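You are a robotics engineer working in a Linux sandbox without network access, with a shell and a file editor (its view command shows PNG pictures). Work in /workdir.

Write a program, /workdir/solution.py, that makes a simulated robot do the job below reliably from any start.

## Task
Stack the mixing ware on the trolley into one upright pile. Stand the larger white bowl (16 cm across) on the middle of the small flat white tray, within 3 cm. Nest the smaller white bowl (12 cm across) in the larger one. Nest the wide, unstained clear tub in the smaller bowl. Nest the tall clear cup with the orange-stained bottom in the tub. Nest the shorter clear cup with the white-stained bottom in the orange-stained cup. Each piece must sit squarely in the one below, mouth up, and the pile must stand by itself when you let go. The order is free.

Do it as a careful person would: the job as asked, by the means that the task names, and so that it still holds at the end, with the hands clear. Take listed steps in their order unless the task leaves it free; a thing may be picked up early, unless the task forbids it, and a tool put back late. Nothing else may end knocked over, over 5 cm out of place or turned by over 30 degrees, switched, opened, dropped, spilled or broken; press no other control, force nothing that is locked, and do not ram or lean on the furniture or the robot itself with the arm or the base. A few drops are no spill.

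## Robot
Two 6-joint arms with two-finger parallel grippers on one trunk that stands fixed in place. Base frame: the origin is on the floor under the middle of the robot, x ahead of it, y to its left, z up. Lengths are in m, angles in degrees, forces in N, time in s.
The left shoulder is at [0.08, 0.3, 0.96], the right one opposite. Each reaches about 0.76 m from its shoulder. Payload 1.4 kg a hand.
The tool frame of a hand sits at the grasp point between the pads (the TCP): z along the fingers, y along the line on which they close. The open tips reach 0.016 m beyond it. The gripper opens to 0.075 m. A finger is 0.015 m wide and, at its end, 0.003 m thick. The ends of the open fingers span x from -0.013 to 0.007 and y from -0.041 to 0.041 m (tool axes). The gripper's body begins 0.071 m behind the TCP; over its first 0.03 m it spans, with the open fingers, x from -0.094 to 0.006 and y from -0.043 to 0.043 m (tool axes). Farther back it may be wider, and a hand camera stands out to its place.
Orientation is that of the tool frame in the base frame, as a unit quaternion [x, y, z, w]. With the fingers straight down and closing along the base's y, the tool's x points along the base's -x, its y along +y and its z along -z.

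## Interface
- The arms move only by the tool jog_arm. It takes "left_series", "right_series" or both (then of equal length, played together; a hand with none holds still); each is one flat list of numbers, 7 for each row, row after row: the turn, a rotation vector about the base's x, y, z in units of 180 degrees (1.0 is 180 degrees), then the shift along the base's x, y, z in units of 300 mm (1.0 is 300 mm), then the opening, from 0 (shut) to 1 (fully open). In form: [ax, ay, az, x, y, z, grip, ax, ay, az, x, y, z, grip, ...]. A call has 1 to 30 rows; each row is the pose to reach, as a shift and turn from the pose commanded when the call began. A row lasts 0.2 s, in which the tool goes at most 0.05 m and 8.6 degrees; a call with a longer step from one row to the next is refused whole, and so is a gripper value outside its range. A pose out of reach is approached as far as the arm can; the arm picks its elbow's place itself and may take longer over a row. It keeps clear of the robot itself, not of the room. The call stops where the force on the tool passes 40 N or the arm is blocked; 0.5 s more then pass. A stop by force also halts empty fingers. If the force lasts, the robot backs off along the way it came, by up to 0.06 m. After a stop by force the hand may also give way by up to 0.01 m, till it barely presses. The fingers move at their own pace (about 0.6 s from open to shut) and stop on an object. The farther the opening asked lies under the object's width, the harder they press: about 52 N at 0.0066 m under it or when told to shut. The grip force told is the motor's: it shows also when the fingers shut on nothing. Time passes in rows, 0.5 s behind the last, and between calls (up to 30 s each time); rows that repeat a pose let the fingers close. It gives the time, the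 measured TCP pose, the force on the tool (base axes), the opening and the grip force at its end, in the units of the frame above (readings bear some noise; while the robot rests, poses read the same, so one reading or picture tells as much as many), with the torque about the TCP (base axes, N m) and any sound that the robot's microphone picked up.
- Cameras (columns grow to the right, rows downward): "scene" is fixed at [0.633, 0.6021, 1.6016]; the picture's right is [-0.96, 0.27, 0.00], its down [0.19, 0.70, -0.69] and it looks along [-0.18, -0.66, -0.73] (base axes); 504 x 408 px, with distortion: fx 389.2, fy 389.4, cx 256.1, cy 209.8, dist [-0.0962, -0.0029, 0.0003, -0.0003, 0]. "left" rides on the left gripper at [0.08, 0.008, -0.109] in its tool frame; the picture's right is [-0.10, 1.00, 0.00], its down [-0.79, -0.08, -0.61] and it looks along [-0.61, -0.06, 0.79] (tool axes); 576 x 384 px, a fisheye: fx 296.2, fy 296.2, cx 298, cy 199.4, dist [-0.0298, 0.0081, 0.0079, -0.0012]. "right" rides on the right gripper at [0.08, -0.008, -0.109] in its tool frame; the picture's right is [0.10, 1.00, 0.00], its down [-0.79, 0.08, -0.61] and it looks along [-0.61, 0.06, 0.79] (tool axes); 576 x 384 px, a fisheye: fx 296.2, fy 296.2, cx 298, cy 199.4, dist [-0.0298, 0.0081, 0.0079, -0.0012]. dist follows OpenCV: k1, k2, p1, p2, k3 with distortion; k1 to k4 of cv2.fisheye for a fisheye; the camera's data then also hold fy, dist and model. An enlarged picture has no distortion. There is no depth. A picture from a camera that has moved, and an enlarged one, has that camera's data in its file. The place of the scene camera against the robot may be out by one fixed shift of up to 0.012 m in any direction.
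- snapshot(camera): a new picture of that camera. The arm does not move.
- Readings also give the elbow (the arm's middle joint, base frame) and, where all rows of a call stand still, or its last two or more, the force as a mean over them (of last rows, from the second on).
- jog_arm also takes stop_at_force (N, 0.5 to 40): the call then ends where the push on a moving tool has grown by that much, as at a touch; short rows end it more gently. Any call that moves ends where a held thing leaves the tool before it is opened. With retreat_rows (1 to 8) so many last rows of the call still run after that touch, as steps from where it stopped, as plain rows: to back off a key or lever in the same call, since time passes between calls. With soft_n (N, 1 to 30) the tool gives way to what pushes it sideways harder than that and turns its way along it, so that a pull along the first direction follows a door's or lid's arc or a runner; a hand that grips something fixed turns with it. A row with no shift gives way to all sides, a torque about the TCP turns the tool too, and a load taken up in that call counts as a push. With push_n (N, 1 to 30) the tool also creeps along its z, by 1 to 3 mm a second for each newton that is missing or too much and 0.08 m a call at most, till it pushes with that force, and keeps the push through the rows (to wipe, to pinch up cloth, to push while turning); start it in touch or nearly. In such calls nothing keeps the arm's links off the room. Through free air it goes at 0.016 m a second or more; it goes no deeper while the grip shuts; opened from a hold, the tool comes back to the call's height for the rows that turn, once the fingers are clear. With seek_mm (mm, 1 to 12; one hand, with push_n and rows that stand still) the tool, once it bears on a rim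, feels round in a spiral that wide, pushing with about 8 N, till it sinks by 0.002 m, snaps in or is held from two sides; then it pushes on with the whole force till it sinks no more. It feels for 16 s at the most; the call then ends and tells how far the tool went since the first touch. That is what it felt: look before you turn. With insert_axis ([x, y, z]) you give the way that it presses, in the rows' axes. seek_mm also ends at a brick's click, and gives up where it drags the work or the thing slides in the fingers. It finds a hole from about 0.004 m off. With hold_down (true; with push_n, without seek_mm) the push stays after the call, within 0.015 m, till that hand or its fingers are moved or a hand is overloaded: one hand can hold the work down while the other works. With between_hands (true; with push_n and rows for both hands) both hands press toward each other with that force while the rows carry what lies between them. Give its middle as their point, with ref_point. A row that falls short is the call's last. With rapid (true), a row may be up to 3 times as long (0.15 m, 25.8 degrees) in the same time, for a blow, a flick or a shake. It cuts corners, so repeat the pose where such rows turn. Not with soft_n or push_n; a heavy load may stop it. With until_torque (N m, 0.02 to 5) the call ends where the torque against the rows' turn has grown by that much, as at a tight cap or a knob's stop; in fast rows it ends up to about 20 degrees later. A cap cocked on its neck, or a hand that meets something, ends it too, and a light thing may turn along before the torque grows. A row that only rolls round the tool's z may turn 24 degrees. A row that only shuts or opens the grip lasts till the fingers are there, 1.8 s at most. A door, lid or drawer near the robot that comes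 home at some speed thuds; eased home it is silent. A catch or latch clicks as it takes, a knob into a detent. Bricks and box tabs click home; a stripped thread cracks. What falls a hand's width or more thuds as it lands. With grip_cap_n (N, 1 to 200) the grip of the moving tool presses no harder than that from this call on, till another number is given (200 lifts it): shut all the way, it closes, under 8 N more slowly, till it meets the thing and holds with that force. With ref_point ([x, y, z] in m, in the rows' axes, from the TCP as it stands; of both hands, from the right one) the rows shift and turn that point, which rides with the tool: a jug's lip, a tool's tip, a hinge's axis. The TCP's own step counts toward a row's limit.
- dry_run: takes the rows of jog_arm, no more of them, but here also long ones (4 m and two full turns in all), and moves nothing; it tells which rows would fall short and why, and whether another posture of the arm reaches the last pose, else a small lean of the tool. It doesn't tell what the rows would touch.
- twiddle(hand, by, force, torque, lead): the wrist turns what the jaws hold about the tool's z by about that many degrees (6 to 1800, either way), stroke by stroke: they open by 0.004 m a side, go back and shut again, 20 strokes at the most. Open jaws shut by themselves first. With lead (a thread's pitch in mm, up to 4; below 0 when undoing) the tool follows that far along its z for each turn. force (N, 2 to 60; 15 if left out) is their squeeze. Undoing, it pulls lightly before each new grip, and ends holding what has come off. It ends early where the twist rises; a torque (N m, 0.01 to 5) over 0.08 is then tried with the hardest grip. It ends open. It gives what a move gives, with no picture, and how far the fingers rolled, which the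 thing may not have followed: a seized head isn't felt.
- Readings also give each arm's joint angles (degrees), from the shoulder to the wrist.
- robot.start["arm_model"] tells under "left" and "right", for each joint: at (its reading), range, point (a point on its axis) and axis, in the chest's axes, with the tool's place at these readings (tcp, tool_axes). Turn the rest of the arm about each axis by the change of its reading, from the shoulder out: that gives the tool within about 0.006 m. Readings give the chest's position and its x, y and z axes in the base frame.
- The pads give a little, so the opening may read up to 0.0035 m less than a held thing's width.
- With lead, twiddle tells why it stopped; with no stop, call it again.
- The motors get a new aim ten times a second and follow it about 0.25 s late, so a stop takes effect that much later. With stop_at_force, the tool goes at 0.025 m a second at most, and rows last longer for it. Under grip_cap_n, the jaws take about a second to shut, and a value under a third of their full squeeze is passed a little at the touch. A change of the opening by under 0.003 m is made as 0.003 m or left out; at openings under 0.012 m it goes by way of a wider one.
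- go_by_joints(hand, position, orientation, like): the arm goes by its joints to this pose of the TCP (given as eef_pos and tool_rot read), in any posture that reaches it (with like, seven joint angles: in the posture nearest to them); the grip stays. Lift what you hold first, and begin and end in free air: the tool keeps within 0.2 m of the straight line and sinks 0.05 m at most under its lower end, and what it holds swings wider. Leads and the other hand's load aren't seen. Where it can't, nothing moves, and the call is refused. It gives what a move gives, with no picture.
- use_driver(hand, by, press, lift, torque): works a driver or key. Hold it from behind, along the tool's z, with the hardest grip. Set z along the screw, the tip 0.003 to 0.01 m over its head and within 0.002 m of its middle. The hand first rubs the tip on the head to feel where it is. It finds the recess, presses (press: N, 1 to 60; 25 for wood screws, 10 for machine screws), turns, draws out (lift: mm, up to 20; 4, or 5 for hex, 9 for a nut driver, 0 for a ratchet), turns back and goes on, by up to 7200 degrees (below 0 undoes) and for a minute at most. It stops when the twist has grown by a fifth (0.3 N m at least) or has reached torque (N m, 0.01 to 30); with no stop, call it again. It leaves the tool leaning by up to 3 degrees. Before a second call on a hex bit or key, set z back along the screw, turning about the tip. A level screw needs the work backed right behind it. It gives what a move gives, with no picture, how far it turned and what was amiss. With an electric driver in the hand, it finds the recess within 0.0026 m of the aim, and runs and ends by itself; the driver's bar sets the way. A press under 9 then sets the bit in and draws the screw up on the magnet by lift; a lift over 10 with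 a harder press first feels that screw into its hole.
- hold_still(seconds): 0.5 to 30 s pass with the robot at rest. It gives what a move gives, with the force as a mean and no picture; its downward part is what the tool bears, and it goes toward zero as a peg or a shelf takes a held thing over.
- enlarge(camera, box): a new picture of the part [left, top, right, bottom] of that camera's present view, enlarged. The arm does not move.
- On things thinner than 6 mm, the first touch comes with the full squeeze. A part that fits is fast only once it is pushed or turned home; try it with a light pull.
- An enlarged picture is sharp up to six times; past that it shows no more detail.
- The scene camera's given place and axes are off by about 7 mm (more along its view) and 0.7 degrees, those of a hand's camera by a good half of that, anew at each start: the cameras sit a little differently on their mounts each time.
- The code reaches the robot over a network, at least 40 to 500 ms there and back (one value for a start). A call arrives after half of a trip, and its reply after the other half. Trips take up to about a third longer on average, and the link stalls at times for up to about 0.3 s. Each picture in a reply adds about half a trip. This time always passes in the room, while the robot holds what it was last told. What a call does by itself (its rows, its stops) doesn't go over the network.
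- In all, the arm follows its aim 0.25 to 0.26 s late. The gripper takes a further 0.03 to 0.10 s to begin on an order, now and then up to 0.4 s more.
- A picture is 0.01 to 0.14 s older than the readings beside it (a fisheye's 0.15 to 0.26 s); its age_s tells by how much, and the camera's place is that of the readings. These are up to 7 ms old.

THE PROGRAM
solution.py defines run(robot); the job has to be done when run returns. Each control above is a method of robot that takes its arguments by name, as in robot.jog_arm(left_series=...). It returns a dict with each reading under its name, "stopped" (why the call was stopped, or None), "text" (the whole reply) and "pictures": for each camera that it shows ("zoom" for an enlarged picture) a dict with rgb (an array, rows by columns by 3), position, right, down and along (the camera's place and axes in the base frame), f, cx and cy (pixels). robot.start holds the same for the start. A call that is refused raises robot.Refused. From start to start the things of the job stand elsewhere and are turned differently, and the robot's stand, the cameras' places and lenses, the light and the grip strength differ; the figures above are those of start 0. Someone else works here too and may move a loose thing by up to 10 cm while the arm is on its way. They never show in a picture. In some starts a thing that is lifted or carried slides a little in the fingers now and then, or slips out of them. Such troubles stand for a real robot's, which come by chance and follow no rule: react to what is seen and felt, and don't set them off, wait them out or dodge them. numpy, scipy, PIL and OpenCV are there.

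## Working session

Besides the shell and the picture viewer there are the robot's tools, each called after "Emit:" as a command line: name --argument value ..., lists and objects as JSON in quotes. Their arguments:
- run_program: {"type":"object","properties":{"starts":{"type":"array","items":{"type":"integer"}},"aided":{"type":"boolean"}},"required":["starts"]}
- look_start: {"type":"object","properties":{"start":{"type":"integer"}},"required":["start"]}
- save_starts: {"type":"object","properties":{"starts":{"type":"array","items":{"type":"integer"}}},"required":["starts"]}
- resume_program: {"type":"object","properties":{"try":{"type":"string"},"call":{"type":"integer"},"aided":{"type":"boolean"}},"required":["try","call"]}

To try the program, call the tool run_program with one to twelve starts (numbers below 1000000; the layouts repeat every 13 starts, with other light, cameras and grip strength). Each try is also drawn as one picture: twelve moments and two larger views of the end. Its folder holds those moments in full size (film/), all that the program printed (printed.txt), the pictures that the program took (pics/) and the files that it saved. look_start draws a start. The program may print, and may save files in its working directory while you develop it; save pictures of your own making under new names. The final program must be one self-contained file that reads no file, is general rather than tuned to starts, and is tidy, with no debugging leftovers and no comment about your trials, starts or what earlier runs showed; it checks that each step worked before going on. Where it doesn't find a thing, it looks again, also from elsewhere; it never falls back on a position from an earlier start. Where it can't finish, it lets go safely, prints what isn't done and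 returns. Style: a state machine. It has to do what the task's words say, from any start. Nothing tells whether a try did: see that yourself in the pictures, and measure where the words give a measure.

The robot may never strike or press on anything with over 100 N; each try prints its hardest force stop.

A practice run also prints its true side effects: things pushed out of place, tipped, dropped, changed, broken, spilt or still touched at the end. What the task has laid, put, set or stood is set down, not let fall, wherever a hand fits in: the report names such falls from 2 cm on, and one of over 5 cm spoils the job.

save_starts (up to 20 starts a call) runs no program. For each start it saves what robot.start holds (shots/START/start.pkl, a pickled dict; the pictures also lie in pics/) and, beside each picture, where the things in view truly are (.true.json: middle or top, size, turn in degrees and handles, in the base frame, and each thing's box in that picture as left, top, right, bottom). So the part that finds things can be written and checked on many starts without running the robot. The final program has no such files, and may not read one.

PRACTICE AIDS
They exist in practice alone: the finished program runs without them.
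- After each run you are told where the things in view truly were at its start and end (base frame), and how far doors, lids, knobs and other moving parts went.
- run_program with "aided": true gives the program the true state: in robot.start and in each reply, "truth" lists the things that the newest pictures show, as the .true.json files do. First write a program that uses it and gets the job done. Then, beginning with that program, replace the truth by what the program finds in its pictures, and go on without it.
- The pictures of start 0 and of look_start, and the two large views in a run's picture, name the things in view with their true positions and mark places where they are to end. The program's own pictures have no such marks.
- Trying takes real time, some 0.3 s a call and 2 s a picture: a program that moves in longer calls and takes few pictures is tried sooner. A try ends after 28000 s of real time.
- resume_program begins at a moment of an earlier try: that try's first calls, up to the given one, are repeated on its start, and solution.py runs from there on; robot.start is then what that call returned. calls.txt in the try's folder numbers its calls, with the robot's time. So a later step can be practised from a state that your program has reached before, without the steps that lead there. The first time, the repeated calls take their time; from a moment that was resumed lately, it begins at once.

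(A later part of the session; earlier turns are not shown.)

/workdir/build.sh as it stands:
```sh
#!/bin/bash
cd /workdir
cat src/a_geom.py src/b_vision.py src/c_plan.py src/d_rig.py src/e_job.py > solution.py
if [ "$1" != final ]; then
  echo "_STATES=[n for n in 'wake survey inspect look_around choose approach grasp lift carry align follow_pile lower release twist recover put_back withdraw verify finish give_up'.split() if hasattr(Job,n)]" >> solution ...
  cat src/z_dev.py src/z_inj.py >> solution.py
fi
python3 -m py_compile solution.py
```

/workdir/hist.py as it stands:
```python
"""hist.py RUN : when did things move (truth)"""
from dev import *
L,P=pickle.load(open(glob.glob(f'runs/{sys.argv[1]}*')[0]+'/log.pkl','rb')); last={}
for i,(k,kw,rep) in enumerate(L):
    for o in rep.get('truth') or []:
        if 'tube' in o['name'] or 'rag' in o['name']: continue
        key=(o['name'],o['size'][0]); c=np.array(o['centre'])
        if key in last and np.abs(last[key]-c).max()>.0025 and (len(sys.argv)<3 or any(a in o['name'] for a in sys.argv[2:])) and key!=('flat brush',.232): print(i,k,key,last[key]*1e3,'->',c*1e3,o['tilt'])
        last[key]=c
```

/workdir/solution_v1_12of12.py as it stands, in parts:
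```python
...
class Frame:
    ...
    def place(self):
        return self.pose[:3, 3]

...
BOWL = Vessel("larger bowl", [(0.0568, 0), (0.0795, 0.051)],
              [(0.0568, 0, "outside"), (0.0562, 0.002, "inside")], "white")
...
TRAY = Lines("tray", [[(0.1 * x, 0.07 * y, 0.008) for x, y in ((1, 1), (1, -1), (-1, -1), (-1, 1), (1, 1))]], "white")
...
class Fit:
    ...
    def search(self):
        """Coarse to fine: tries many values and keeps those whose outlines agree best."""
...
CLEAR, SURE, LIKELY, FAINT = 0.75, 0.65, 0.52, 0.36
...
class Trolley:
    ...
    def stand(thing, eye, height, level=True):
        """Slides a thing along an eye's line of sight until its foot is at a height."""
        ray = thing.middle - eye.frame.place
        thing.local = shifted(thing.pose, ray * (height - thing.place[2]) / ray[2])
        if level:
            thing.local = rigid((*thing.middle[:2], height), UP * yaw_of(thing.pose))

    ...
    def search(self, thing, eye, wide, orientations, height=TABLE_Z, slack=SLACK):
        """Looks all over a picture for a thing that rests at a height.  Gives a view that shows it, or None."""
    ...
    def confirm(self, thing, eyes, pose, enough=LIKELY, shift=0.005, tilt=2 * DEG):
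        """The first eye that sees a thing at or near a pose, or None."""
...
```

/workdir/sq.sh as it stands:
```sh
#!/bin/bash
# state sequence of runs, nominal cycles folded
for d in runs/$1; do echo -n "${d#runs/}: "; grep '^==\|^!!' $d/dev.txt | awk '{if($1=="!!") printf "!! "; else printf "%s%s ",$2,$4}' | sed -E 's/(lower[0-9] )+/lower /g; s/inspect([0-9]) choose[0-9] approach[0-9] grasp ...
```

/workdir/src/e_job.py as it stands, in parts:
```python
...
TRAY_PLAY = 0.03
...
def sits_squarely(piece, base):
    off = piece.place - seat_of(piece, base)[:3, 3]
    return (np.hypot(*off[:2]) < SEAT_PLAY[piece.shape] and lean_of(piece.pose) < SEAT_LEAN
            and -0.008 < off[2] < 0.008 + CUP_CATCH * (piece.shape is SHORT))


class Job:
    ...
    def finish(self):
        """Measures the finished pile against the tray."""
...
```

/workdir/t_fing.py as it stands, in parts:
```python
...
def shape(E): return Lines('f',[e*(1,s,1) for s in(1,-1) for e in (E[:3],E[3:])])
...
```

Emit:
run_program --starts '[105,115,114,107,110,112]' --aided true

```text
start 105: the program ran to its end; ended at 201 s after 218 calls; force stops 0; side effects: none; picture: runs/019_start105/film.png
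truly, at the start (base frame, m): mixing bowl middle [0.67, 0.038, 0.826], turned 84.0 degrees; mixing tray middle [0.48, 0.0, 0.806], turned 90.0 degrees; weighing dish middle [0.47, 0.2, 0.823], turned 90.0 degrees; clear tub middle [0.47, -0.18, 0.85], turned 90.0 degrees; mixing cup middle [0.629, -0.13, 0.87], turned -31.0 degrees; mixing cup middle [0.685, 0.205, 0.855], turned -35.0 degrees; flat brush middle [0.367, -0.376, 0.805], turned 94.0 degrees; flat brush middle [0.411, 0.336, 0.912], turned -96.0 degrees; round brush middle [0.432, 0.331, 0.906], turned -94.0 degrees; flat brush middle [0.422, 0.338, 0.896], turned -95.0 degrees; paint tube middle [0.498, -0.284, 0.812], turned 173.0 degrees; flat brush middle [0.443, 0.336, 0.898], turned -93.0 degrees; flat brush middle [0.454, 0.335, 0.905], turned -92.0 degrees; paint tube middle [0.5, -0.364, 0.812], turned -171.0 degrees; brush tin middle [0.434, 0.353, 0.862], turned 90.0 degrees; paint tube middle [0.532, -0.442, 0.812], turned -173.0 degrees
truly, at the end (base frame, m): mixing bowl middle [0.48, -0.001, 0.838], turned 83.0 degrees; mixing tray middle [0.48, 0.0, 0.806], turned 90.0 degrees; weighing dish middle [0.48, -0.002, 0.839], turned 55.0 degrees; clear tub middle [0.48, -0.002, 0.889], turned 129.0 degrees; mixing cup middle [0.48, -0.001, 0.912], turned -17.0 degrees; mixing cup middle [0.48, -0.001, 0.917], turned -53.0 degrees; flat brush middle [0.411, 0.336, 0.912], turned -96.0 degrees; round brush middle [0.432, 0.331, 0.906], turned -94.0 degrees; flat brush middle [0.422, 0.338, 0.896], turned -95.0 degrees; flat brush middle [0.443, 0.336, 0.898], turned -93.0 degrees; flat brush middle [0.454, 0.335, 0.905], turned -92.0 degrees; brush tin middle [0.434, 0.353, 0.862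], turned 90.0 degrees; flat brush middle [0.367, -0.376, 0.805], turned 94.0 degrees; paint tube middle [0.498, -0.284, 0.812], turned 173.0 degrees; paint tube middle [0.5, -0.364, 0.812], turned -171.0 degrees; paint tube middle [0.532, -0.442, 0.812], turned -173.0 degrees
twist 4
Done: the pile stands 0.1 cm from the middle of the tray.

start 115: the program ran to its end; ended at 301 s after 241 calls; force stops 0; side effects: none; picture: runs/019_start115/film.png
truly, at the start (base frame, m): mixing bowl middle [0.714, 0.017, 0.826], turned 95.0 degrees; mixing tray middle [0.486, 0.008, 0.806], turned 23.0 degrees; weighing dish middle [0.536, 0.194, 0.823], turned -90.0 degrees; clear tub middle [0.52, -0.18, 0.85], turned 90.0 degrees; mixing cup middle [0.66, -0.16, 0.87], turned 90.0 degrees; mixing cup middle [0.725, 0.188, 0.855], turned -110.0 degrees; flat brush middle [0.417, -0.376, 0.805], turned 94.0 degrees; flat brush middle [0.461, 0.336, 0.912], turned -96.0 degrees; paint tube middle [0.548, -0.284, 0.812], turned 173.0 degrees; flat brush middle [0.472, 0.338, 0.896], turned -95.0 degrees; paint tube middle [0.55, -0.364, 0.812], turned -171.0 degrees; round brush middle [0.482, 0.331, 0.906], turned -94.0 degrees; brush tin middle [0.484, 0.353, 0.862], turned 90.0 degrees; flat brush middle [0.493, 0.336, 0.898], turned -93.0 degrees; flat brush middle [0.504, 0.335, 0.905], turned -92.0 degrees; paint tube middle [0.582, -0.442, 0.812], turned -173.0 degrees
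truly, at the end (base frame, m): mixing bowl middle [0.485, 0.007, 0.838], turned 115.0 degrees; mixing tray middle [0.486, 0.008, 0.806], turned 23.0 degrees; weighing dish middle [0.484, 0.008, 0.839], turned -118.0 degrees; clear tub middle [0.484, 0.008, 0.889], turned 110.0 degrees; mixing cup middle [0.487, 0.007, 0.913], turned 113.0 degrees; mixing cup middle [0.487, 0.007, 0.917], turned -139.0 degrees; flat brush middle [0.461, 0.336, 0.912], turned -96.0 degrees; flat brush middle [0.472, 0.338, 0.896], turned -95.0 degrees; round brush middle [0.482, 0.331, 0.906], turned -94.0 degrees; flat brush middle [0.493, 0.336, 0.898], turned -93.0 degrees; flat brush middle [0.504, 0.335, 0.905], turned -92.0 degrees; flat brush middle [0.417, -0.376, 0.805], turned 94.0 degrees; brush tin middle [0.484, 0.353, 0.862], turned 90.0 degrees; paint tube middle [0.548, -0.284, 0.812], turned 173.0 degrees; paint tube middle [0.55, -0.364, 0.812], turned -171.0 degrees
SB approach 1 the smaller bowl is not where it was
twist 4
Done: the pile stands 0.2 cm from the middle of the tray.

start 114: the program ran to its end; ended at 209 s after 215 calls; force stops 0; side effects: none; picture: runs/019_start114/film.png
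truly, at the start (base frame, m): mixing bowl middle [0.582, -0.003, 0.826], turned -77.0 degrees; mixing tray middle [0.381, 0.009, 0.806], turned -88.0 degrees; weighing dish middle [0.429, 0.19, 0.823], turned -91.0 degrees; clear tub middle [0.42, -0.18, 0.85], turned 90.0 degrees; mixing cup middle [0.56, -0.16, 0.87], turned 90.0 degrees; mixing cup middle [0.584, 0.163, 0.855], turned -88.0 degrees; paint tube middle [0.448, -0.284, 0.812], turned 173.0 degrees; flat brush middle [0.404, 0.335, 0.905], turned -92.0 degrees; paint tube middle [0.45, -0.364, 0.812], turned -171.0 degrees; flat brush middle [0.393, 0.336, 0.898], turned -93.0 degrees; round brush middle [0.382, 0.331, 0.906], turned -94.0 degrees; brush tin middle [0.384, 0.353, 0.862], turned 90.0 degrees; flat brush middle [0.372, 0.338, 0.896], turned -95.0 degrees; flat brush middle [0.317, -0.376, 0.805], turned 94.0 degrees; flat brush middle [0.361, 0.336, 0.912], turned -96.0 degrees; paint tube middle [0.482, -0.442, 0.812], turned -173.0 degrees
truly, at the end (base frame, m): mixing bowl middle [0.38, 0.008, 0.838], turned -77.0 degrees; mixing tray middle [0.381, 0.009, 0.806], turned -88.0 degrees; weighing dish middle [0.381, 0.007, 0.839], turned -98.0 degrees; clear tub middle [0.381, 0.007, 0.889], turned 99.0 degrees; mixing cup middle [0.384, 0.011, 0.913], turned 124.0 degrees; mixing cup middle [0.384, 0.011, 0.917], turned -56.0 degrees; flat brush middle [0.361, 0.336, 0.912], turned -96.0 degrees; round brush middle [0.382, 0.331, 0.906], turned -94.0 degrees; flat brush middle [0.372, 0.338, 0.896], turned -95.0 degrees; flat brush middle [0.404, 0.335, 0.905], turned -92.0 degrees; flat brush middle [0.393, 0.336, 0.898], turned -93.0 degrees; brush tin middle [0.384,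 0.353, 0.862], turned 90.0 degrees; flat brush middle [0.317, -0.376, 0.805], turned 94.0 degrees; paint tube middle [0.448, -0.284, 0.812], turned 173.0 degrees; paint tube middle [0.45, -0.364, 0.812], turned -171.0 degrees; paint tube middle [0.482, -0.442, 0.812], turned -173.0 degrees
twist 4
Done: the pile stands 0.0 cm from the middle of the tray.

start 107: the program ran to its end; ended at 265 s after 255 calls; force stops 0; side effects: none; picture: runs/019_start107/film.png
truly, at the start (base frame, m): mixing bowl middle [0.71, 0.0, 0.826], turned 90.0 degrees; mixing tray middle [0.416, -0.005, 0.806], turned 164.0 degrees; weighing dish middle [0.428, 0.178, 0.823], turned 100.0 degrees; clear tub middle [0.52, -0.18, 0.85], turned 90.0 degrees; mixing cup middle [0.66, -0.16, 0.87], turned 90.0 degrees; mixing cup middle [0.702, 0.236, 0.855], turned -94.0 degrees; flat brush middle [0.417, -0.376, 0.805], turned 94.0 degrees; flat brush middle [0.461, 0.336, 0.912], turned -96.0 degrees; paint tube middle [0.548, -0.284, 0.812], turned 173.0 degrees; paint tube middle [0.55, -0.364, 0.812], turned -171.0 degrees; round brush middle [0.482, 0.331, 0.906], turned -94.0 degrees; brush tin middle [0.484, 0.353, 0.862], turned 90.0 degrees; flat brush middle [0.493, 0.336, 0.898], turned -93.0 degrees; flat brush middle [0.504, 0.335, 0.905], turned -92.0 degrees; paint tube middle [0.582, -0.442, 0.812], turned -173.0 degrees; paint tube middle [0.604, -0.52, 0.812], turned 151.0 degrees
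truly, at the end (base frame, m): mixing bowl middle [0.414, -0.01, 0.838], turned 84.0 degrees; mixing tray middle [0.416, -0.005, 0.806], turned 164.0 degrees; weighing dish middle [0.415, -0.011, 0.839], turned 87.0 degrees; clear tub middle [0.414, -0.011, 0.889], turned 108.0 degrees; mixing cup middle [0.416, -0.008, 0.912], turned 91.0 degrees; mixing cup middle [0.416, -0.008, 0.917], turned -125.0 degrees; flat brush middle [0.461, 0.336, 0.912], turned -96.0 degrees; flat brush middle [0.472, 0.338, 0.896], turned -95.0 degrees; round brush middle [0.482, 0.331, 0.906], turned -94.0 degrees; flat brush middle [0.493, 0.336, 0.898], turned -93.0 degrees; flat brush middle [0.504, 0.335, 0.905], turned -92.0 degrees; brush tin middle [0.484, 0.353, 0.862], turned 90.0 degrees; flat brush middle [0.417, -0.376, 0.805], turned 94.0 degrees; paint tube middle [0.548, -0.284, 0.812], turned 173.0 degrees; paint tube middle [0.55, -0.364, 0.812], turned -171.0 degrees
SB carry 1 stopped in row 5 (right hand): the held thing left the tool; the commanded pose is now the
twist 4
Done: the pile stands 0.5 cm from the middle of the tray.

start 110: the program ran to its end; ended at 228 s after 222 calls; force stops 0; side effects: none; picture: runs/019_start110/film.png
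truly, at the start (base frame, m): mixing bowl middle [0.721, 0.092, 0.826], turned 124.0 degrees; mixing tray middle [0.463, 0.095, 0.806], turned -2.0 degrees; weighing dish middle [0.47, 0.25, 0.823], turned 90.0 degrees; clear tub middle [0.47, -0.13, 0.85], turned 90.0 degrees; mixing cup middle [0.61, -0.11, 0.87], turned 90.0 degrees; mixing cup middle [0.726, 0.266, 0.855], turned -168.0 degrees; flat brush middle [0.367, -0.326, 0.805], turned 94.0 degrees; paint tube middle [0.5, -0.314, 0.812], turned -171.0 degrees; flat brush middle [0.411, 0.386, 0.912], turned -96.0 degrees; paint tube middle [0.498, -0.234, 0.812], turned 173.0 degrees; flat brush middle [0.422, 0.388, 0.896], turned -95.0 degrees; round brush middle [0.432, 0.381, 0.906], turned -94.0 degrees; flat brush middle [0.443, 0.386, 0.898], turned -93.0 degrees; brush tin middle [0.434, 0.403, 0.862], turned 90.0 degrees; flat brush middle [0.454, 0.385, 0.905], turned -92.0 degrees; paint tube middle [0.532, -0.392, 0.812], turned -173.0 degrees
truly, at the end (base frame, m): mixing bowl middle [0.463, 0.094, 0.838], turned 115.0 degrees; mixing tray middle [0.463, 0.095, 0.806], turned -2.0 degrees; weighing dish middle [0.465, 0.091, 0.839], turned 65.0 degrees; clear tub middle [0.464, 0.091, 0.889], turned 118.0 degrees; mixing cup middle [0.468, 0.091, 0.912], turned 130.0 degrees; mixing cup middle [0.468, 0.091, 0.917], turned -158.0 degrees; flat brush middle [0.411, 0.386, 0.912], turned -96.0 degrees; round brush middle [0.432, 0.381, 0.906], turned -94.0 degrees; flat brush middle [0.422, 0.388, 0.896], turned -95.0 degrees; flat brush middle [0.443, 0.386, 0.898], turned -93.0 degrees; flat brush middle [0.454, 0.385, 0.905], turned -92.0 degrees; flat brush middle [0.367, -0.326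, 0.805], turned 94.0 degrees; brush tin middle [0.434, 0.403, 0.862], turned 90.0 degrees; paint tube middle [0.5, -0.314, 0.812], turned -171.0 degrees; paint tube middle [0.498, -0.234, 0.812], turned 173.0 degrees; paint tube middle [0.532, -0.392, 0.812], turned -173.0 degrees
twist 4
Done: the pile stands 0.2 cm from the middle of the tray.

start 112: the program ran to its end; ended at 257 s after 232 calls; force stops 0; side effects: none; picture: runs/019_start112/film.png
truly, at the start (base frame, m): mixing bowl middle [0.705, 0.023, 0.826], turned 173.0 degrees; mixing tray middle [0.411, -0.023, 0.806], turned -177.0 degrees; weighing dish middle [0.476, 0.181, 0.823], turned -9.0 degrees; clear tub middle [0.52, -0.18, 0.85], turned 90.0 degrees; mixing cup middle [0.66, -0.16, 0.87], turned 90.0 degrees; mixing cup middle [0.676, 0.209, 0.855], turned -119.0 degrees; flat brush middle [0.417, -0.376, 0.805], turned 94.0 degrees; flat brush middle [0.461, 0.336, 0.912], turned -96.0 degrees; paint tube middle [0.548, -0.284, 0.812], turned 173.0 degrees; paint tube middle [0.55, -0.364, 0.812], turned -171.0 degrees; round brush middle [0.482, 0.331, 0.906], turned -94.0 degrees; brush tin middle [0.484, 0.353, 0.862], turned 90.0 degrees; flat brush middle [0.493, 0.336, 0.898], turned -93.0 degrees; flat brush middle [0.504, 0.335, 0.905], turned -92.0 degrees; paint tube middle [0.582, -0.442, 0.812], turned -173.0 degrees; paint tube middle [0.604, -0.52, 0.812], turned 151.0 degrees
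truly, at the end (base frame, m): mixing bowl middle [0.41, -0.023, 0.838], turned 173.0 degrees; mixing tray middle [0.411, -0.023, 0.806], turned -177.0 degrees; weighing dish middle [0.41, -0.023, 0.839], turned -27.0 degrees; clear tub middle [0.41, -0.023, 0.889], turned 100.0 degrees; mixing cup middle [0.413, -0.018, 0.913], turned 102.0 degrees; mixing cup middle [0.413, -0.018, 0.917], turned 174.0 degrees; flat brush middle [0.461, 0.336, 0.912], turned -96.0 degrees; flat brush middle [0.472, 0.338, 0.896], turned -95.0 degrees; round brush middle [0.482, 0.331, 0.906], turned -94.0 degrees; flat brush middle [0.493, 0.336, 0.898], turned -93.0 degrees; flat brush middle [0.504, 0.335, 0.905], turned -92.0 degrees; brush tin middle [0.484, 0.353, 0.862], turned 90.0 degrees; flat brush middle [0.417, -0.376, 0.805], turned 94.0 degrees; paint tube middle [0.548, -0.284, 0.812], turned 173.0 degrees; paint tube middle [0.55, -0.364, 0.812], turned -171.0 degrees
SB approach 4 the white-stained cup is not where it was
twist 4
Done: the pile stands 0.1 cm from the middle of the tray.
```

```bash
cd /workdir && python3 t_tw.py '019_start114,019_start112,019_start110' | cut -c1-190 | sed 's/  */ /g'; python3 hist.py 019_start107 dish bowl 2>&1 | head -40
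```

```text
runs/019_start110
200 cmd [ 0. 0. -8.] [0. 1. 1.] w1.9 tcp [ 440. 53. 1016.] | sh [469 91 943] t0 y-175 ta [468 90 913] t0 y130 tu [464 91 889] t0 y118
201 releas cmd [0. 0. 0.] [0. 0. 0.] w27.8 tcp [ 440. 53. 1014.] | sh [469 91 938] t1 y-175 ta [468 90 913] t0 y130 tu [464 91 889] t0 y118
203 twist cmd [0. 0. 0.] [0. 0. 0.] w1.4 tcp [ 440. 53. 1014.] | sh [469 92 939] t1 y-175 ta [469 91 913] t1 y130 tu [464 91 889] t0 y118
204 cmd [ 0. 0. 65.] [0. 0. 0.] w1.4 tcp [ 440. 54. 1072.] | sh [469 92 996] t0 y-175 ta [468 91 913] t0 y130 tu [464 91 889] t0 y118
205 cmd [10. -7. -0.] [-0. -0. 17.] w1.4 tcp [ 450. 48. 1075.] | sh [ 471 94 1002] t2 y-158 ta [468 91 913] t0 y130 tu [464 91 889] t0 y118
206 cmd [ 1. -1. -4.] [0. 0. 0.] w1.4 tcp [ 450. 47. 1072.] | sh [470 93 999] t1 y-158 ta [468 91 913] t0 y130 tu [464 91 889] t0 y118
210 cmd [ -0. -3. -45.] [-0. 1. -0.] w1.4 tcp [ 450. 44. 1030.] | sh [470 91 957] t1 y-158 ta [468 91 913] t0 y130 tu [464 91 889] t0 y118
214 cmd [ -1. -0. -15.] [-0. 1. -0.] w1.4 tcp [ 450. 44. 1016.] | sh [468 90 943] t1 y-158 ta [468 91 913] t0 y130 tu [464 91 889] t0 y118
215 releas cmd [0. 0. 0.] [0. 0. 0.] w27.6 tcp [ 449. 44. 1015.] | sh [468 91 917] t0 y-158 ta [468 91 912] t0 y130 tu [464 91 889] t0 y118
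217 withdr cmd [-2. -5. 50.] [0. 0. 0.] w27.6 tcp [ 447. 39. 1063.] | sh [468 91 917] t0 y-158 ta [468 91 912] t0 y130 tu [464 91 889] t0 y118
218 cmd [-188. 249. 60.] [ 1. 19. -13.] w27.6 tcp [ 261. 288. 1117.] | sh [468 91 917] t0 y-158 ta [468 91 912] t0 y130 tu [464 91 889] t0 y118
runs/019_start112
210 cmd [ -0. -2. -12.] [-0. 0. -0.] w5.1 tcp [ 381. -48. 1008.] | sh [412 -19 943] t0 y-169 ta [412 -21 913] t1 y101 tu [410 -23 889] t0 y100
211 releas cmd [0. 0. 0.] [0. 0. 0.] w27.8 tcp [ 381. -48. 1008.] | sh [412 -21 938] t1 y-169 ta [412 -21 913] t0 y101 tu [410 -23 889] t0 y100
213 twist cmd [0. 0. 0.] [0. 0. 0.] w4.1 tcp [ 382. -49. 1008.] | sh [415 -19 939] t2 y-171 ta [414 -20 914] t0 y100 tu [410 -23 889] t0 y100
214 cmd [ 0. 0. 65.] [ 0. -0. -0.] w4.1 tcp [ 381. -46. 1078.] | sh [ 414 -18 1010] t1 y-171 ta [413 -17 913] t0 y101 tu [410 -23 889] t0 y100
215 cmd [-5. 7. 0.] [ 0. 1. -17.] w4.1 tcp [ 377. -43. 1073.] | sh [ 415 -25 1003] t2 y173 ta [413 -17 913] t0 y101 tu [410 -23 889] t0 y100
216 cmd [-1. 4. 5.] [-0. -1. -0.] w4.1 tcp [ 376. -39. 1079.] | sh [ 413 -21 1009] t1 y172 ta [413 -17 913] t0 y101 tu [410 -23 889] t0 y100
220 cmd [ -2. 1. -50.] [-1. -0. 1.] w4.1 tcp [ 372. -36. 1028.] | sh [411 -18 959] t1 y173 ta [413 -17 913] t0 y101 tu [410 -23 889] t0 y100
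224 cmd [ 0. -3. -17.] [-1. -0. 1.] w4.1 tcp [ 374. -38. 1011.] | sh [413 -20 941] t0 y174 ta [413 -18 912] t0 y101 tu [410 -23 889] t0 y100
225 releas cmd [0. 0. 0.] [0. 0. 0.] w28.1 tcp [ 375. -39. 1012.] | sh [413 -18 917] t0 y174 ta [413 -18 913] t0 y102 tu [410 -23 889] t0 y100
227 withdr cmd [-4. -2. 50.] [0. 0. 0.] w28.1 tcp [ 371. -39. 1062.] | sh [413 -18 917] t0 y174 ta [413 -18 913] t0 y102 tu [410 -23 889] t0 y100
228 cmd [-109. 356. 48.] [ 3. 10. 29.] w28.1 tcp [ 261. 315. 1112.] | sh [413 -18 917] t0 y174 ta [413 -18 913] t0 y102 tu [410 -23 889] t0 y100
runs/019_start114
194 cmd [ 0. -0. -11.] [-0. 0. -0.] w2.9 tcp [ 341. -4. 1010.] | sh [382 11 943] t0 y-76 ta [382 10 913] t0 y121 tu [381 7 889] t1 y99
195 releas cmd [0. 0. 0.] [0. 0. 0.] w27.7 tcp [ 341. -4. 1010.] | sh [382 9 938] t1 y-76 ta [382 9 913] t1 y121 tu [381 7 889] t1 y99
197 twist cmd [0. 0. 0.] [0. 0. 0.] w1.8 tcp [ 341. -4. 1010.] | sh [384 11 939] t1 y-74 ta [384 11 914] t1 y123 tu [381 7 889] t0 y99
198 cmd [ 0. 0. 65.] [0. 0. 0.] w1.8 tcp [ 340. -3. 1078.] | sh [ 384 11 1008] t1 y-74 ta [384 10 913] t0 y123 tu [381 7 889] t0 y99
199 cmd [ 5. -11. 0.] [ 1. 1. 17.] w1.8 tcp [ 346. -13. 1079.] | sh [ 386 14 1008] t2 y-57 ta [384 10 913] t0 y123 tu [381 7 889] t0 y99
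203 cmd [ -4. -3. -49.] [-2. 1. -0.] w1.8 tcp [ 343. -18. 1026.] | sh [382 10 954] t1 y-57 ta [384 10 913] t0 y123 tu [381 7 889] t0 y99
207 cmd [ -1. 0. -11.] [-1. -0. -0.] w1.8 tcp [ 342. -17. 1014.] | sh [382 10 943] t1 y-57 ta [384 10 913] t0 y123 tu [381 7 889] t0 y99
208 releas cmd [0. 0. 0.] [0. 0. 0.] w28.1 tcp [ 342. -17. 1014.] | sh [384 11 917] t0 y-56 ta [384 11 913] t0 y124 tu [381 7 889] t0 y99
210 withdr cmd [-5. -3. 50.] [ 0. -0. 0.] w28.1 tcp [ 337. -20. 1070.] | sh [384 11 917] t0 y-56 ta [384 11 913] t0 y124 tu [381 7 889] t0 y99
211 cmd [-84. 322. 51.] [-1. 7. 28.] w28.1 tcp [ 253. 301. 1118.] | sh [384 11 917] t0 y-56 ta [384 11 913] t0 y124 tu [381 7 889] t0 y99
32 jog_arm ('mixing bowl', 0.16) [710.   0. 826.] -> [707.   8. 828.] 2
33 jog_arm ('mixing bowl', 0.16) [707.   8. 828.] -> [697.  13. 834.] 2
34 jog_arm ('mixing bowl', 0.16) [697.  13. 834.] -> [708.   7. 864.] 2
37 jog_arm ('mixing bowl', 0.16) [708.   7. 864.] -> [415.   3. 853.] 2
41 jog_arm ('mixing bowl', 0.16) [415.   3. 853.] -> [418.  -5. 856.] 1
46 jog_arm ('mixing bowl', 0.16) [416.  -4. 854.] -> [417.  -7. 843.] 1
47 jog_arm ('mixing bowl', 0.16) [417.  -7. 843.] -> [415.  -5. 839.] 0
69 jog_arm ('weighing dish', 0.12) [429. 179. 825.] -> [421. 169. 835.] 7
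70 jog_arm ('weighing dish', 0.12) [421. 169. 835.] -> [428. 181. 856.] 5
73 jog_arm ('mixing bowl', 0.16) [415.  -6. 838.] -> [415. -11. 838.] 0
73 jog_arm ('weighing dish', 0.12) [428. 181. 856.] -> [376. 121. 823.] 0
93 jog_arm ('weighing dish', 0.12) [377. 121. 824.] -> [364. 128. 835.] 7
94 jog_arm ('weighing dish', 0.12) [364. 128. 835.] -> [374. 123. 849.] 4
97 jog_arm ('weighing dish', 0.12) [374. 123. 849.] -> [417.  -2. 910.] 1
101 jog_arm ('weighing dish', 0.12) [417.  -2. 910.] -> [415. -10. 897.] 1
105 jog_arm ('weighing dish', 0.12) [415. -10. 897.] -> [415. -10. 851.] 1
109 jog_arm ('weighing dish', 0.12) [415. -10. 851.] -> [416. -12. 839.] 0
```

```bash
cd /workdir && python3 mkinj.py && python3 - <<'E'
import re
s=open('src/e_job.py').read()
m=re.search(r'    def finish\(self.*?\n\n(?=    def )',s,re.S)
new='''    def finish(self):
        """Measures the finished pile once more, and tells how it stands."""
        for thing in self.order[:-1]:
            height = thing.place[2]
            eye = self.trolley.confirm(thing, self.eyes, thing.pose, FAINT)
            if not eye:
                print(f"Not confirmed: the {thing.shape.name} is not to be seen in its place.")
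                return None
            self.trolley.stand(thing, eye, height, level=thing.shape in (TRAY, BOWL))
        tray, *pieces = self.order
        askew = [piece for base, piece in zip(pieces, pieces[1:]) if not sits_squarely(piece, base)]
        for piece in askew:
            print(f"Not done: the {piece.shape.name} does not sit squarely.")
        off = np.hypot(*(pieces[0].place - tray.place)[:2])
        verdict = "Done" if off < TRAY_PLAY and not askew else "Not done"
        print(f"{verdict}: the pile stands {100 * off:.1f} cm from the middle of the tray.")
        return None

'''
s=s[:m.start()]+new+s[m.end():]
open('src/e_job.py','w').write(s)
E
./build.sh
```

```text
(no output)
```

Emit:
run_program --starts '[116,117,119,121,122,126]' --aided true

```text
start 116: the program ran to its end; ended at 295 s after 212 calls; force stops 0; side effects: none; picture: runs/020_start116/film.png
truly, at the start (base frame, m): mixing bowl middle [0.657, 0.081, 0.826], turned 4.0 degrees; mixing tray middle [0.428, 0.117, 0.806], turned -15.0 degrees; weighing dish middle [0.506, 0.282, 0.823], turned 0.0 degrees; clear tub middle [0.47, -0.08, 0.85], turned 90.0 degrees; mixing cup middle [0.61, -0.06, 0.87], turned 90.0 degrees; mixing cup middle [0.659, 0.224, 0.855], turned -5.0 degrees; flat brush middle [0.367, -0.276, 0.805], turned 94.0 degrees; paint tube middle [0.5, -0.264, 0.812], turned -171.0 degrees; round brush middle [0.432, 0.431, 0.906], turned -94.0 degrees; flat brush middle [0.411, 0.436, 0.912], turned -96.0 degrees; flat brush middle [0.422, 0.438, 0.896], turned -95.0 degrees; flat brush middle [0.443, 0.436, 0.898], turned -93.0 degrees; flat brush middle [0.454, 0.435, 0.905], turned -92.0 degrees; paint tube middle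 [0.532, -0.342, 0.812], turned -173.0 degrees; brush tin middle [0.434, 0.453, 0.862], turned 90.0 degrees; paint tube middle [0.498, -0.184, 0.812], turned 173.0 degrees
truly, at the end (base frame, m): mixing bowl middle [0.427, 0.116, 0.838], turned 14.0 degrees; mixing tray middle [0.428, 0.117, 0.806], turned -15.0 degrees; weighing dish middle [0.428, 0.116, 0.839], turned -50.0 degrees; clear tub middle [0.427, 0.116, 0.889], turned 99.0 degrees; mixing cup middle [0.43, 0.117, 0.913], turned 80.0 degrees; mixing cup middle [0.43, 0.117, 0.917], turned -28.0 degrees; flat brush middle [0.411, 0.436, 0.912], turned -96.0 degrees; round brush middle [0.432, 0.431, 0.906], turned -94.0 degrees; flat brush middle [0.422, 0.438, 0.896], turned -95.0 degrees; flat brush middle [0.443, 0.436, 0.898], turned -93.0 degrees; flat brush middle [0.454, 0.435, 0.905], turned -92.0 degrees; flat brush middle [0.367, -0.276, 0.805], turned 94.0 degrees; brush tin middle [0.434, 0.453, 0.862], turned 90.0 degrees; paint tube middle [0.5, -0.264, 0.812], turned -171.0 degrees; paint tube middle [0.498, -0.184, 0.812], turned 173.0 degrees; paint tube middle [0.532, -0.342, 0.812], turned -173.0 degrees
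Done: the pile stands 0.1 cm from the middle of the tray.

start 117: the program ran to its end; ended at 190 s after 208 calls; force stops 0; side effects: none; picture: runs/020_start117/film.png
truly, at the start (base frame, m): mixing bowl middle [0.728, 0.017, 0.826], turned -8.0 degrees; mixing tray middle [0.458, 0.014, 0.806], turned -168.0 degrees; weighing dish middle [0.484, 0.186, 0.823], turned 174.0 degrees; clear tub middle [0.52, -0.18, 0.85], turned 90.0 degrees; mixing cup middle [0.66, -0.16, 0.87], turned 90.0 degrees; mixing cup middle [0.632, 0.289, 0.855], turned 163.0 degrees; flat brush middle [0.417, -0.376, 0.805], turned 94.0 degrees; flat brush middle [0.461, 0.336, 0.912], turned -96.0 degrees; paint tube middle [0.548, -0.284, 0.812], turned 173.0 degrees; paint tube middle [0.55, -0.364, 0.812], turned -171.0 degrees; round brush middle [0.482, 0.331, 0.906], turned -94.0 degrees; brush tin middle [0.484, 0.353, 0.862], turned 90.0 degrees; flat brush middle [0.493, 0.336, 0.898], turned -93.0 degrees; flat brush middle [0.504, 0.335, 0.905], turned -92.0 degrees; paint tube middle [0.582, -0.442, 0.812], turned -173.0 degrees; paint tube middle [0.604, -0.52, 0.812], turned 151.0 degrees
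truly, at the end (base frame, m): mixing bowl middle [0.457, 0.015, 0.838], turned -8.0 degrees; mixing tray middle [0.458, 0.014, 0.806], turned -168.0 degrees; weighing dish middle [0.457, 0.014, 0.839], turned 145.0 degrees; clear tub middle [0.456, 0.013, 0.889], turned 129.0 degrees; mixing cup middle [0.455, 0.01, 0.912], turned 113.0 degrees; mixing cup middle [0.455, 0.01, 0.917], turned 113.0 degrees; flat brush middle [0.461, 0.336, 0.912], turned -96.0 degrees; flat brush middle [0.472, 0.338, 0.896], turned -95.0 degrees; round brush middle [0.482, 0.331, 0.906], turned -94.0 degrees; flat brush middle [0.493, 0.336, 0.898], turned -93.0 degrees; flat brush middle [0.504, 0.335, 0.905], turned -92.0 degrees; brush tin middle [0.484, 0.353, 0.862], turned 90.0 degrees; flat brush middle [0.417, -0.376, 0.805], turned 94.0 degrees; paint tube middle [0.548, -0.284, 0.812], turned 173.0 degrees; paint tube middle [0.55, -0.364, 0.812], turned -171.0 degrees
Done: the pile stands 0.3 cm from the middle of the tray.

start 119: the program ran to its end; ended at 201 s after 205 calls; force stops 0; side effects: none; picture: runs/020_start119/film.png
truly, at the start (base frame, m): mixing bowl middle [0.637, 0.012, 0.826], turned 19.0 degrees; mixing tray middle [0.373, 0.027, 0.806], turned 167.0 degrees; weighing dish middle [0.547, 0.23, 0.823], turned -112.0 degrees; clear tub middle [0.426, -0.173, 0.85], turned -173.0 degrees; mixing cup middle [0.56, -0.16, 0.87], turned 90.0 degrees; mixing cup middle [0.7, 0.197, 0.855], turned -122.0 degrees; paint tube middle [0.448, -0.284, 0.812], turned 173.0 degrees; flat brush middle [0.406, 0.335, 0.905], turned -87.0 degrees; flat brush middle [0.395, 0.334, 0.898], turned -89.0 degrees; paint tube middle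 [0.45, -0.364, 0.812], turned -171.0 degrees; round brush middle [0.384, 0.328, 0.906], turned -90.0 degrees; brush tin middle [0.385, 0.35, 0.862], turned 94.0 degrees; flat brush middle [0.373, 0.335, 0.896], turned -90.0 degrees; flat brush middle [0.317, -0.376, 0.805], turned 94.0 degrees; flat brush middle [0.362, 0.332, 0.911], turned -86.0 degrees; paint tube middle [0.482, -0.442, 0.812], turned -173.0 degrees
truly, at the end (base frame, m): mixing bowl middle [0.373, 0.026, 0.838], turned 30.0 degrees; mixing tray middle [0.373, 0.027, 0.806], turned 167.0 degrees; weighing dish middle [0.373, 0.026, 0.839], turned -139.0 degrees; clear tub middle [0.373, 0.026, 0.889], turned -124.0 degrees; mixing cup middle [0.375, 0.025, 0.912], turned 121.0 degrees; mixing cup middle [0.375, 0.025, 0.917], turned -131.0 degrees; flat brush middle [0.362, 0.332, 0.911], turned -86.0 degrees; round brush middle [0.384, 0.328, 0.906], turned -90.0 degrees; flat brush middle [0.373, 0.335, 0.896], turned -90.0 degrees; flat brush middle [0.395, 0.334, 0.898], turned -89.0 degrees; flat brush middle [0.406, 0.335, 0.905], turned -87.0 degrees; brush tin middle [0.385, 0.35, 0.862], turned 94.0 degrees; flat brush middle [0.317, -0.376, 0.805], turned 94.0 degrees; paint tube middle [0.448, -0.284, 0.812], turned 173.0 degrees; paint tube middle [0.45, -0.364, 0.812], turned -171.0 degrees; paint tube middle [0.482, -0.442, 0.812], turned -173.0 degrees
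Done: the pile stands 0.1 cm from the middle of the tray.

start 121: the program ran to its end; ended at 264 s after 215 calls; force stops 0; side effects: none; picture: runs/020_start121/film.png
truly, at the start (base frame, m): mixing bowl middle [0.633, 0.056, 0.826], turned 162.0 degrees; mixing tray middle [0.36, 0.069, 0.806], turned -162.0 degrees; weighing dish middle [0.42, 0.25, 0.823], turned 90.0 degrees; clear tub middle [0.42, -0.13, 0.85], turned 90.0 degrees; mixing cup middle [0.56, -0.11, 0.87], turned 90.0 degrees; mixing cup middle [0.649, 0.309, 0.855], turned -129.0 degrees; paint tube middle [0.45, -0.314, 0.812], turned -171.0 degrees; paint tube middle [0.448, -0.234, 0.812], turned 173.0 degrees; flat brush middle [0.317, -0.326, 0.805], turned 94.0 degrees; flat brush middle [0.404, 0.385, 0.905], turned -92.0 degrees; flat brush middle [0.393, 0.386, 0.898], turned -93.0 degrees; paint tube middle [0.482, -0.392, 0.812], turned -173.0 degrees; brush tin middle [0.384, 0.403, 0.862], turned 90.0 degrees; paint tube middle [0.504, -0.47, 0.812], turned 151.0 degrees; paint tube middle [0.725, -0.29, 0.816], turned 176.0 degrees; palette tray middle [0.718, -0.321, 0.812], turned 93.0 degrees
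truly, at the end (base frame, m): mixing bowl middle [0.359, 0.067, 0.838], turned 161.0 degrees; mixing tray middle [0.36, 0.069, 0.806], turned -162.0 degrees; weighing dish middle [0.362, 0.067, 0.839], turned 93.0 degrees; clear tub middle [0.362, 0.067, 0.889], turned 110.0 degrees; mixing cup middle [0.362, 0.065, 0.912], turned 96.0 degrees; mixing cup middle [0.362, 0.065, 0.917], turned -156.0 degrees; flat brush middle [0.361, 0.386, 0.912], turned -96.0 degrees; round brush middle [0.382, 0.381, 0.906], turned -94.0 degrees; flat brush middle [0.372, 0.388, 0.896], turned -95.0 degrees; flat brush middle [0.404, 0.385, 0.905], turned -92.0 degrees; flat brush middle [0.393, 0.386, 0.898], turned -93.0 degrees; brush tin middle [0.384, 0.403, 0.862], turned 90.0 degrees; flat brush middle [0.317, -0.326, 0.805], turned 94.0 degrees; paint tube middle [0.45, -0.314, 0.812], turned -171.0 degrees; paint tube middle [0.448, -0.234, 0.812], turned 173.0 degrees; paint tube middle [0.482, -0.392, 0.812], turned -173.0 degrees
twist 4
Done: the pile stands 0.1 cm from the middle of the tray.

start 122: the program ran to its end; ended at 238 s after 204 calls; force stops 0; side effects: none; picture: runs/020_start122/film.png
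truly, at the start (base frame, m): mixing bowl middle [0.628, 0.028, 0.826], turned -94.0 degrees; mixing tray middle [0.345, -0.015, 0.806], turned -173.0 degrees; weighing dish middle [0.382, 0.156, 0.823], turned 83.0 degrees; clear tub middle [0.42, -0.18, 0.85], turned 90.0 degrees; mixing cup middle [0.582, -0.136, 0.87], turned -99.0 degrees; mixing cup middle [0.687, 0.174, 0.855], turned 7.0 degrees; paint tube middle [0.448, -0.284, 0.812], turned 173.0 degrees; flat brush middle [0.404, 0.335, 0.905], turned -92.0 degrees; flat brush middle [0.393, 0.336, 0.898], turned -93.0 degrees; paint tube middle [0.45, -0.364, 0.812], turned -171.0 degrees; round brush middle [0.382, 0.331, 0.906], turned -94.0 degrees; brush tin middle [0.384, 0.353, 0.862], turned 90.0 degrees; flat brush middle [0.372, 0.338, 0.896], turned -95.0 degrees; flat brush middle [0.317, -0.376, 0.805], turned 94.0 degrees; flat brush middle [0.361, 0.336, 0.912], turned -96.0 degrees; paint tube middle [0.482, -0.442, 0.812], turned -173.0 degrees
truly, at the end (base frame, m): mixing bowl middle [0.344, -0.016, 0.838], turned -93.0 degrees; mixing tray middle [0.345, -0.015, 0.806], turned -173.0 degrees; weighing dish middle [0.344, -0.017, 0.839], turned 85.0 degrees; clear tub middle [0.344, -0.017, 0.889], turned 100.0 degrees; mixing cup middle [0.345, -0.017, 0.912], turned -96.0 degrees; mixing cup middle [0.344, -0.017, 0.917], turned -24.0 degrees; flat brush middle [0.361, 0.336, 0.912], turned -96.0 degrees; round brush middle [0.382, 0.331, 0.906], turned -94.0 degrees; flat brush middle [0.372, 0.338, 0.896], turned -95.0 degrees; flat brush middle [0.404, 0.335, 0.905], turned -92.0 degrees; flat brush middle [0.393, 0.336, 0.898], turned -93.0 degrees; brush tin middle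 [0.384, 0.353, 0.862], turned 90.0 degrees; flat brush middle [0.317, -0.376, 0.805], turned 94.0 degrees; paint tube middle [0.448, -0.284, 0.812], turned 173.0 degrees; paint tube middle [0.45, -0.364, 0.812], turned -171.0 degrees; paint tube middle [0.482, -0.442, 0.812], turned -173.0 degrees
Done: the pile stands 0.1 cm from the middle of the tray.

start 126: the program ran to its end; ended at 203 s after 211 calls; force stops 0; side effects: none; picture: runs/020_start126/film.png
truly, at the start (base frame, m): mixing bowl middle [0.684, 0.07, 0.826], turned -86.0 degrees; mixing tray middle [0.444, 0.074, 0.806], turned -92.0 degrees; weighing dish middle [0.47, 0.25, 0.823], turned 90.0 degrees; clear tub middle [0.47, -0.13, 0.85], turned 90.0 degrees; mixing cup middle [0.614, -0.077, 0.87], turned 88.0 degrees; mixing cup middle [0.637, 0.26, 0.855], turned -59.0 degrees; flat brush middle [0.367, -0.326, 0.805], turned 94.0 degrees; paint tube middle [0.5, -0.314, 0.812], turned -171.0 degrees; flat brush middle [0.412, 0.387, 0.91], turned -94.0 degrees; paint tube middle [0.498, -0.234, 0.812], turned 173.0 degrees; flat brush middle [0.423, 0.388, 0.896], turned -95.0 degrees; round brush middle [0.433, 0.381, 0.906], turned -94.0 degrees; flat brush middle [0.444, 0.386, 0.898], turned -93.0 degrees; brush tin middle [0.434, 0.403, 0.862], turned 91.0 degrees; flat brush middle [0.455, 0.385, 0.905], turned -91.0 degrees; paint tube middle [0.532, -0.392, 0.812], turned -173.0 degrees
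truly, at the end (base frame, m): mixing bowl middle [0.443, 0.074, 0.838], turned -86.0 degrees; mixing tray middle [0.444, 0.074, 0.806], turned -92.0 degrees; weighing dish middle [0.446, 0.073, 0.839], turned 93.0 degrees; clear tub middle [0.446, 0.073, 0.889], turned 111.0 degrees; mixing cup middle [0.444, 0.073, 0.912], turned 107.0 degrees; mixing cup middle [0.444, 0.073, 0.917], turned -73.0 degrees; flat brush middle [0.412, 0.387, 0.91], turned -94.0 degrees; round brush middle [0.433, 0.381, 0.906], turned -94.0 degrees; flat brush middle [0.423, 0.388, 0.896], turned -95.0 degrees; flat brush middle [0.444, 0.386, 0.898], turned -93.0 degrees; flat brush middle [0.455, 0.385, 0.905], turned -91.0 degrees; flat brush middle [0.367, -0.326, 0.805], turned 94.0 degrees; brush tin middle [0.434, 0.403, 0.862], turned 91.0 degrees; paint tube middle [0.5, -0.314, 0.812], turned -171.0 degrees; paint tube middle [0.498, -0.234, 0.812], turned 173.0 degrees; paint tube middle [0.532, -0.392, 0.812], turned -173.0 degrees
Done: the pile stands 0.0 cm from the middle of the tray.
```

```bash
cd /workdir && for s in 116 117 119 121 122 126; do echo "-- $s"; sed -n '/== finish/,$p' runs/020_start$s/dev.txt | grep fit | sed -E 's/\s+/ /g; s/.*fit ([a-z]+) in ([a-zA-Z]+) \[.*\] \[.*\] ([a-z]+ [0-9.]+)\/[0-9.]+ \|.* lean ([0-9.]+) .*tilt ([0-9]+) err (.*)\)/\3 \2 lean \4 (\5) err \6/' | tr '\n' ';'; echo; done; ./sq.sh '020*' | cut -c1-260
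```

```text
-- 116
tray 0.88 scene lean 0.2 (0) err [ 7.9 7. -4.7];bowl 0.78 scene lean 1.1 (0) err [ 7.6 7.1 -0. ];dish 0.74 scene lean 0.4 (0) err [ 7.4 7.1 -0.1];tub 0.62 scene lean 1.5 (1) err [ 8.2 6.3 -0. ];tall 0.83 scene lean 0.3 (1) err [ 4.9 7.7 -2.4];
-- 117
tray 0.81 scene lean 0.3 (0) err [ 1.3 -20.2 -6. ];bowl 0.65 scene lean 1.0 (0) err [ 1.1 -18.4 -0.9];dish 0.76 scene lean 0.3 (0) err [ 2.4 -19.1 0.8];tub 0.61 scene lean 1.1 (2) err [ -1.4 -16.6 -3.1];tall 0.86 scene lean 1.4 (2) err [ -1.4 -16.9 -2.2];
-- 119
tray 0.79 scene lean 1.9 (0) err [ 6.3 -3.7 -5. ];bowl 0.65 scene lean 0.8 (0) err [ 5.8 -2.7 -1.3];dish 0.74 scene lean 0.3 (0) err [ 6.9 -3.6 -0.1];tub 0.62 scene lean 0.7 (0) err [ 4.5 -1. -3.3];tall 0.84 scene lean 0.2 (0) err [ 4.2 -1.5 -1.3];
-- 121
tray 0.88 scene lean 2.0 (0) err [-4.6 -5.6 -6. ];bowl 0.73 scene lean 0.9 (0) err [-4.1 -5. -1. ];dish 0.75 scene lean 0.2 (0) err [-3.7 -5.7 -0.1];tub 0.66 scene lean 0.2 (0) err [-6.2 -5.2 -2.5];tall 0.87 scene lean 0.1 (0) err [-5.9 -4.8 -0.9];
-- 122
tray 0.92 scene lean 0.2 (0) err [ 8.9 -4.4 -3. ];bowl 0.68 scene lean 0.9 (0) err [ 8. -3.8 0.1];dish 0.73 scene lean 0.2 (0) err [ 7.2 -3.9 -0.3];tub 0.61 scene lean 1.2 (1) err [ 7. -4.2 -0.4];tall 0.83 scene lean 0.3 (1) err [ 3.2 -2.8 -1.5];
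-- 126
tray 0.93 scene lean 0.2 (0) err [15.4 -9.9 -3.7];bowl 0.67 scene lean 1.0 (0) err [14.9 -9.9 -0.2];dish 0.73 scene lean 0.2 (0) err [14.8 -9.6 0.6];tub 0.59 scene lean 1.5 (1) err [ 11.6 -10.1 -2.2];tall 0.82 scene lean 0.5 (1) err [ 10.3 -10.8 -2.2];
020_start116:  . . . . . finish5 
020_start117:  . . . . . finish5 
020_start119:  . . . . . finish5 
020_start121:  . . . . inspect4 choose4 approach4 grasp4 lift4 carry4 align4 lower release4 twist4 lower release4 withdraw4 verify4 finish5 
020_start122:  . . . . . finish5 
020_start126:  . . . . . finish5 
```

```bash
cd /workdir && ./build.sh final && awk 'length>120' solution.py; grep -n -i -E 'truth|pickle|open\(|debug|trial|start[0-9]|print\(' solution.py | cut -c1-150; wc -l solution.py; md5sum solution.py; cp solution.py solution_v2.py; rm -rf src_v2; cp -r src src_v2
```

```text
673:        trials = leaders[np.arange(240) % len(leaders)] + width * noise * (0.15, 0.05, 0.05, 0.05, 0.1, 0.1, 0.2)
674:        corners = advanced(between(start, goal, np.clip(trials[..., 0], 0, 1)), trials[..., 1:4], trials[..., 4:])
682:        leaders = trials[order[:12]]
1388:                print(f"Not confirmed: the {thing.shape.name} is not to be seen in its place.")
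1394:            print(f"Not done: the {piece.shape.name} does not sit squarely.")
1397:        print(f"{verdict}: the pile stands {100 * off:.1f} cm from the middle of the tray.")
1406:        print(f"Stopped: {self.setbacks[-1]}.")
1408:            print(f"Not done: the {shape.name} does not sit in its place on the {below.name}.")
1413 solution.py
28a6c3ec444790bb31cc81237d7793ef  solution.py
```

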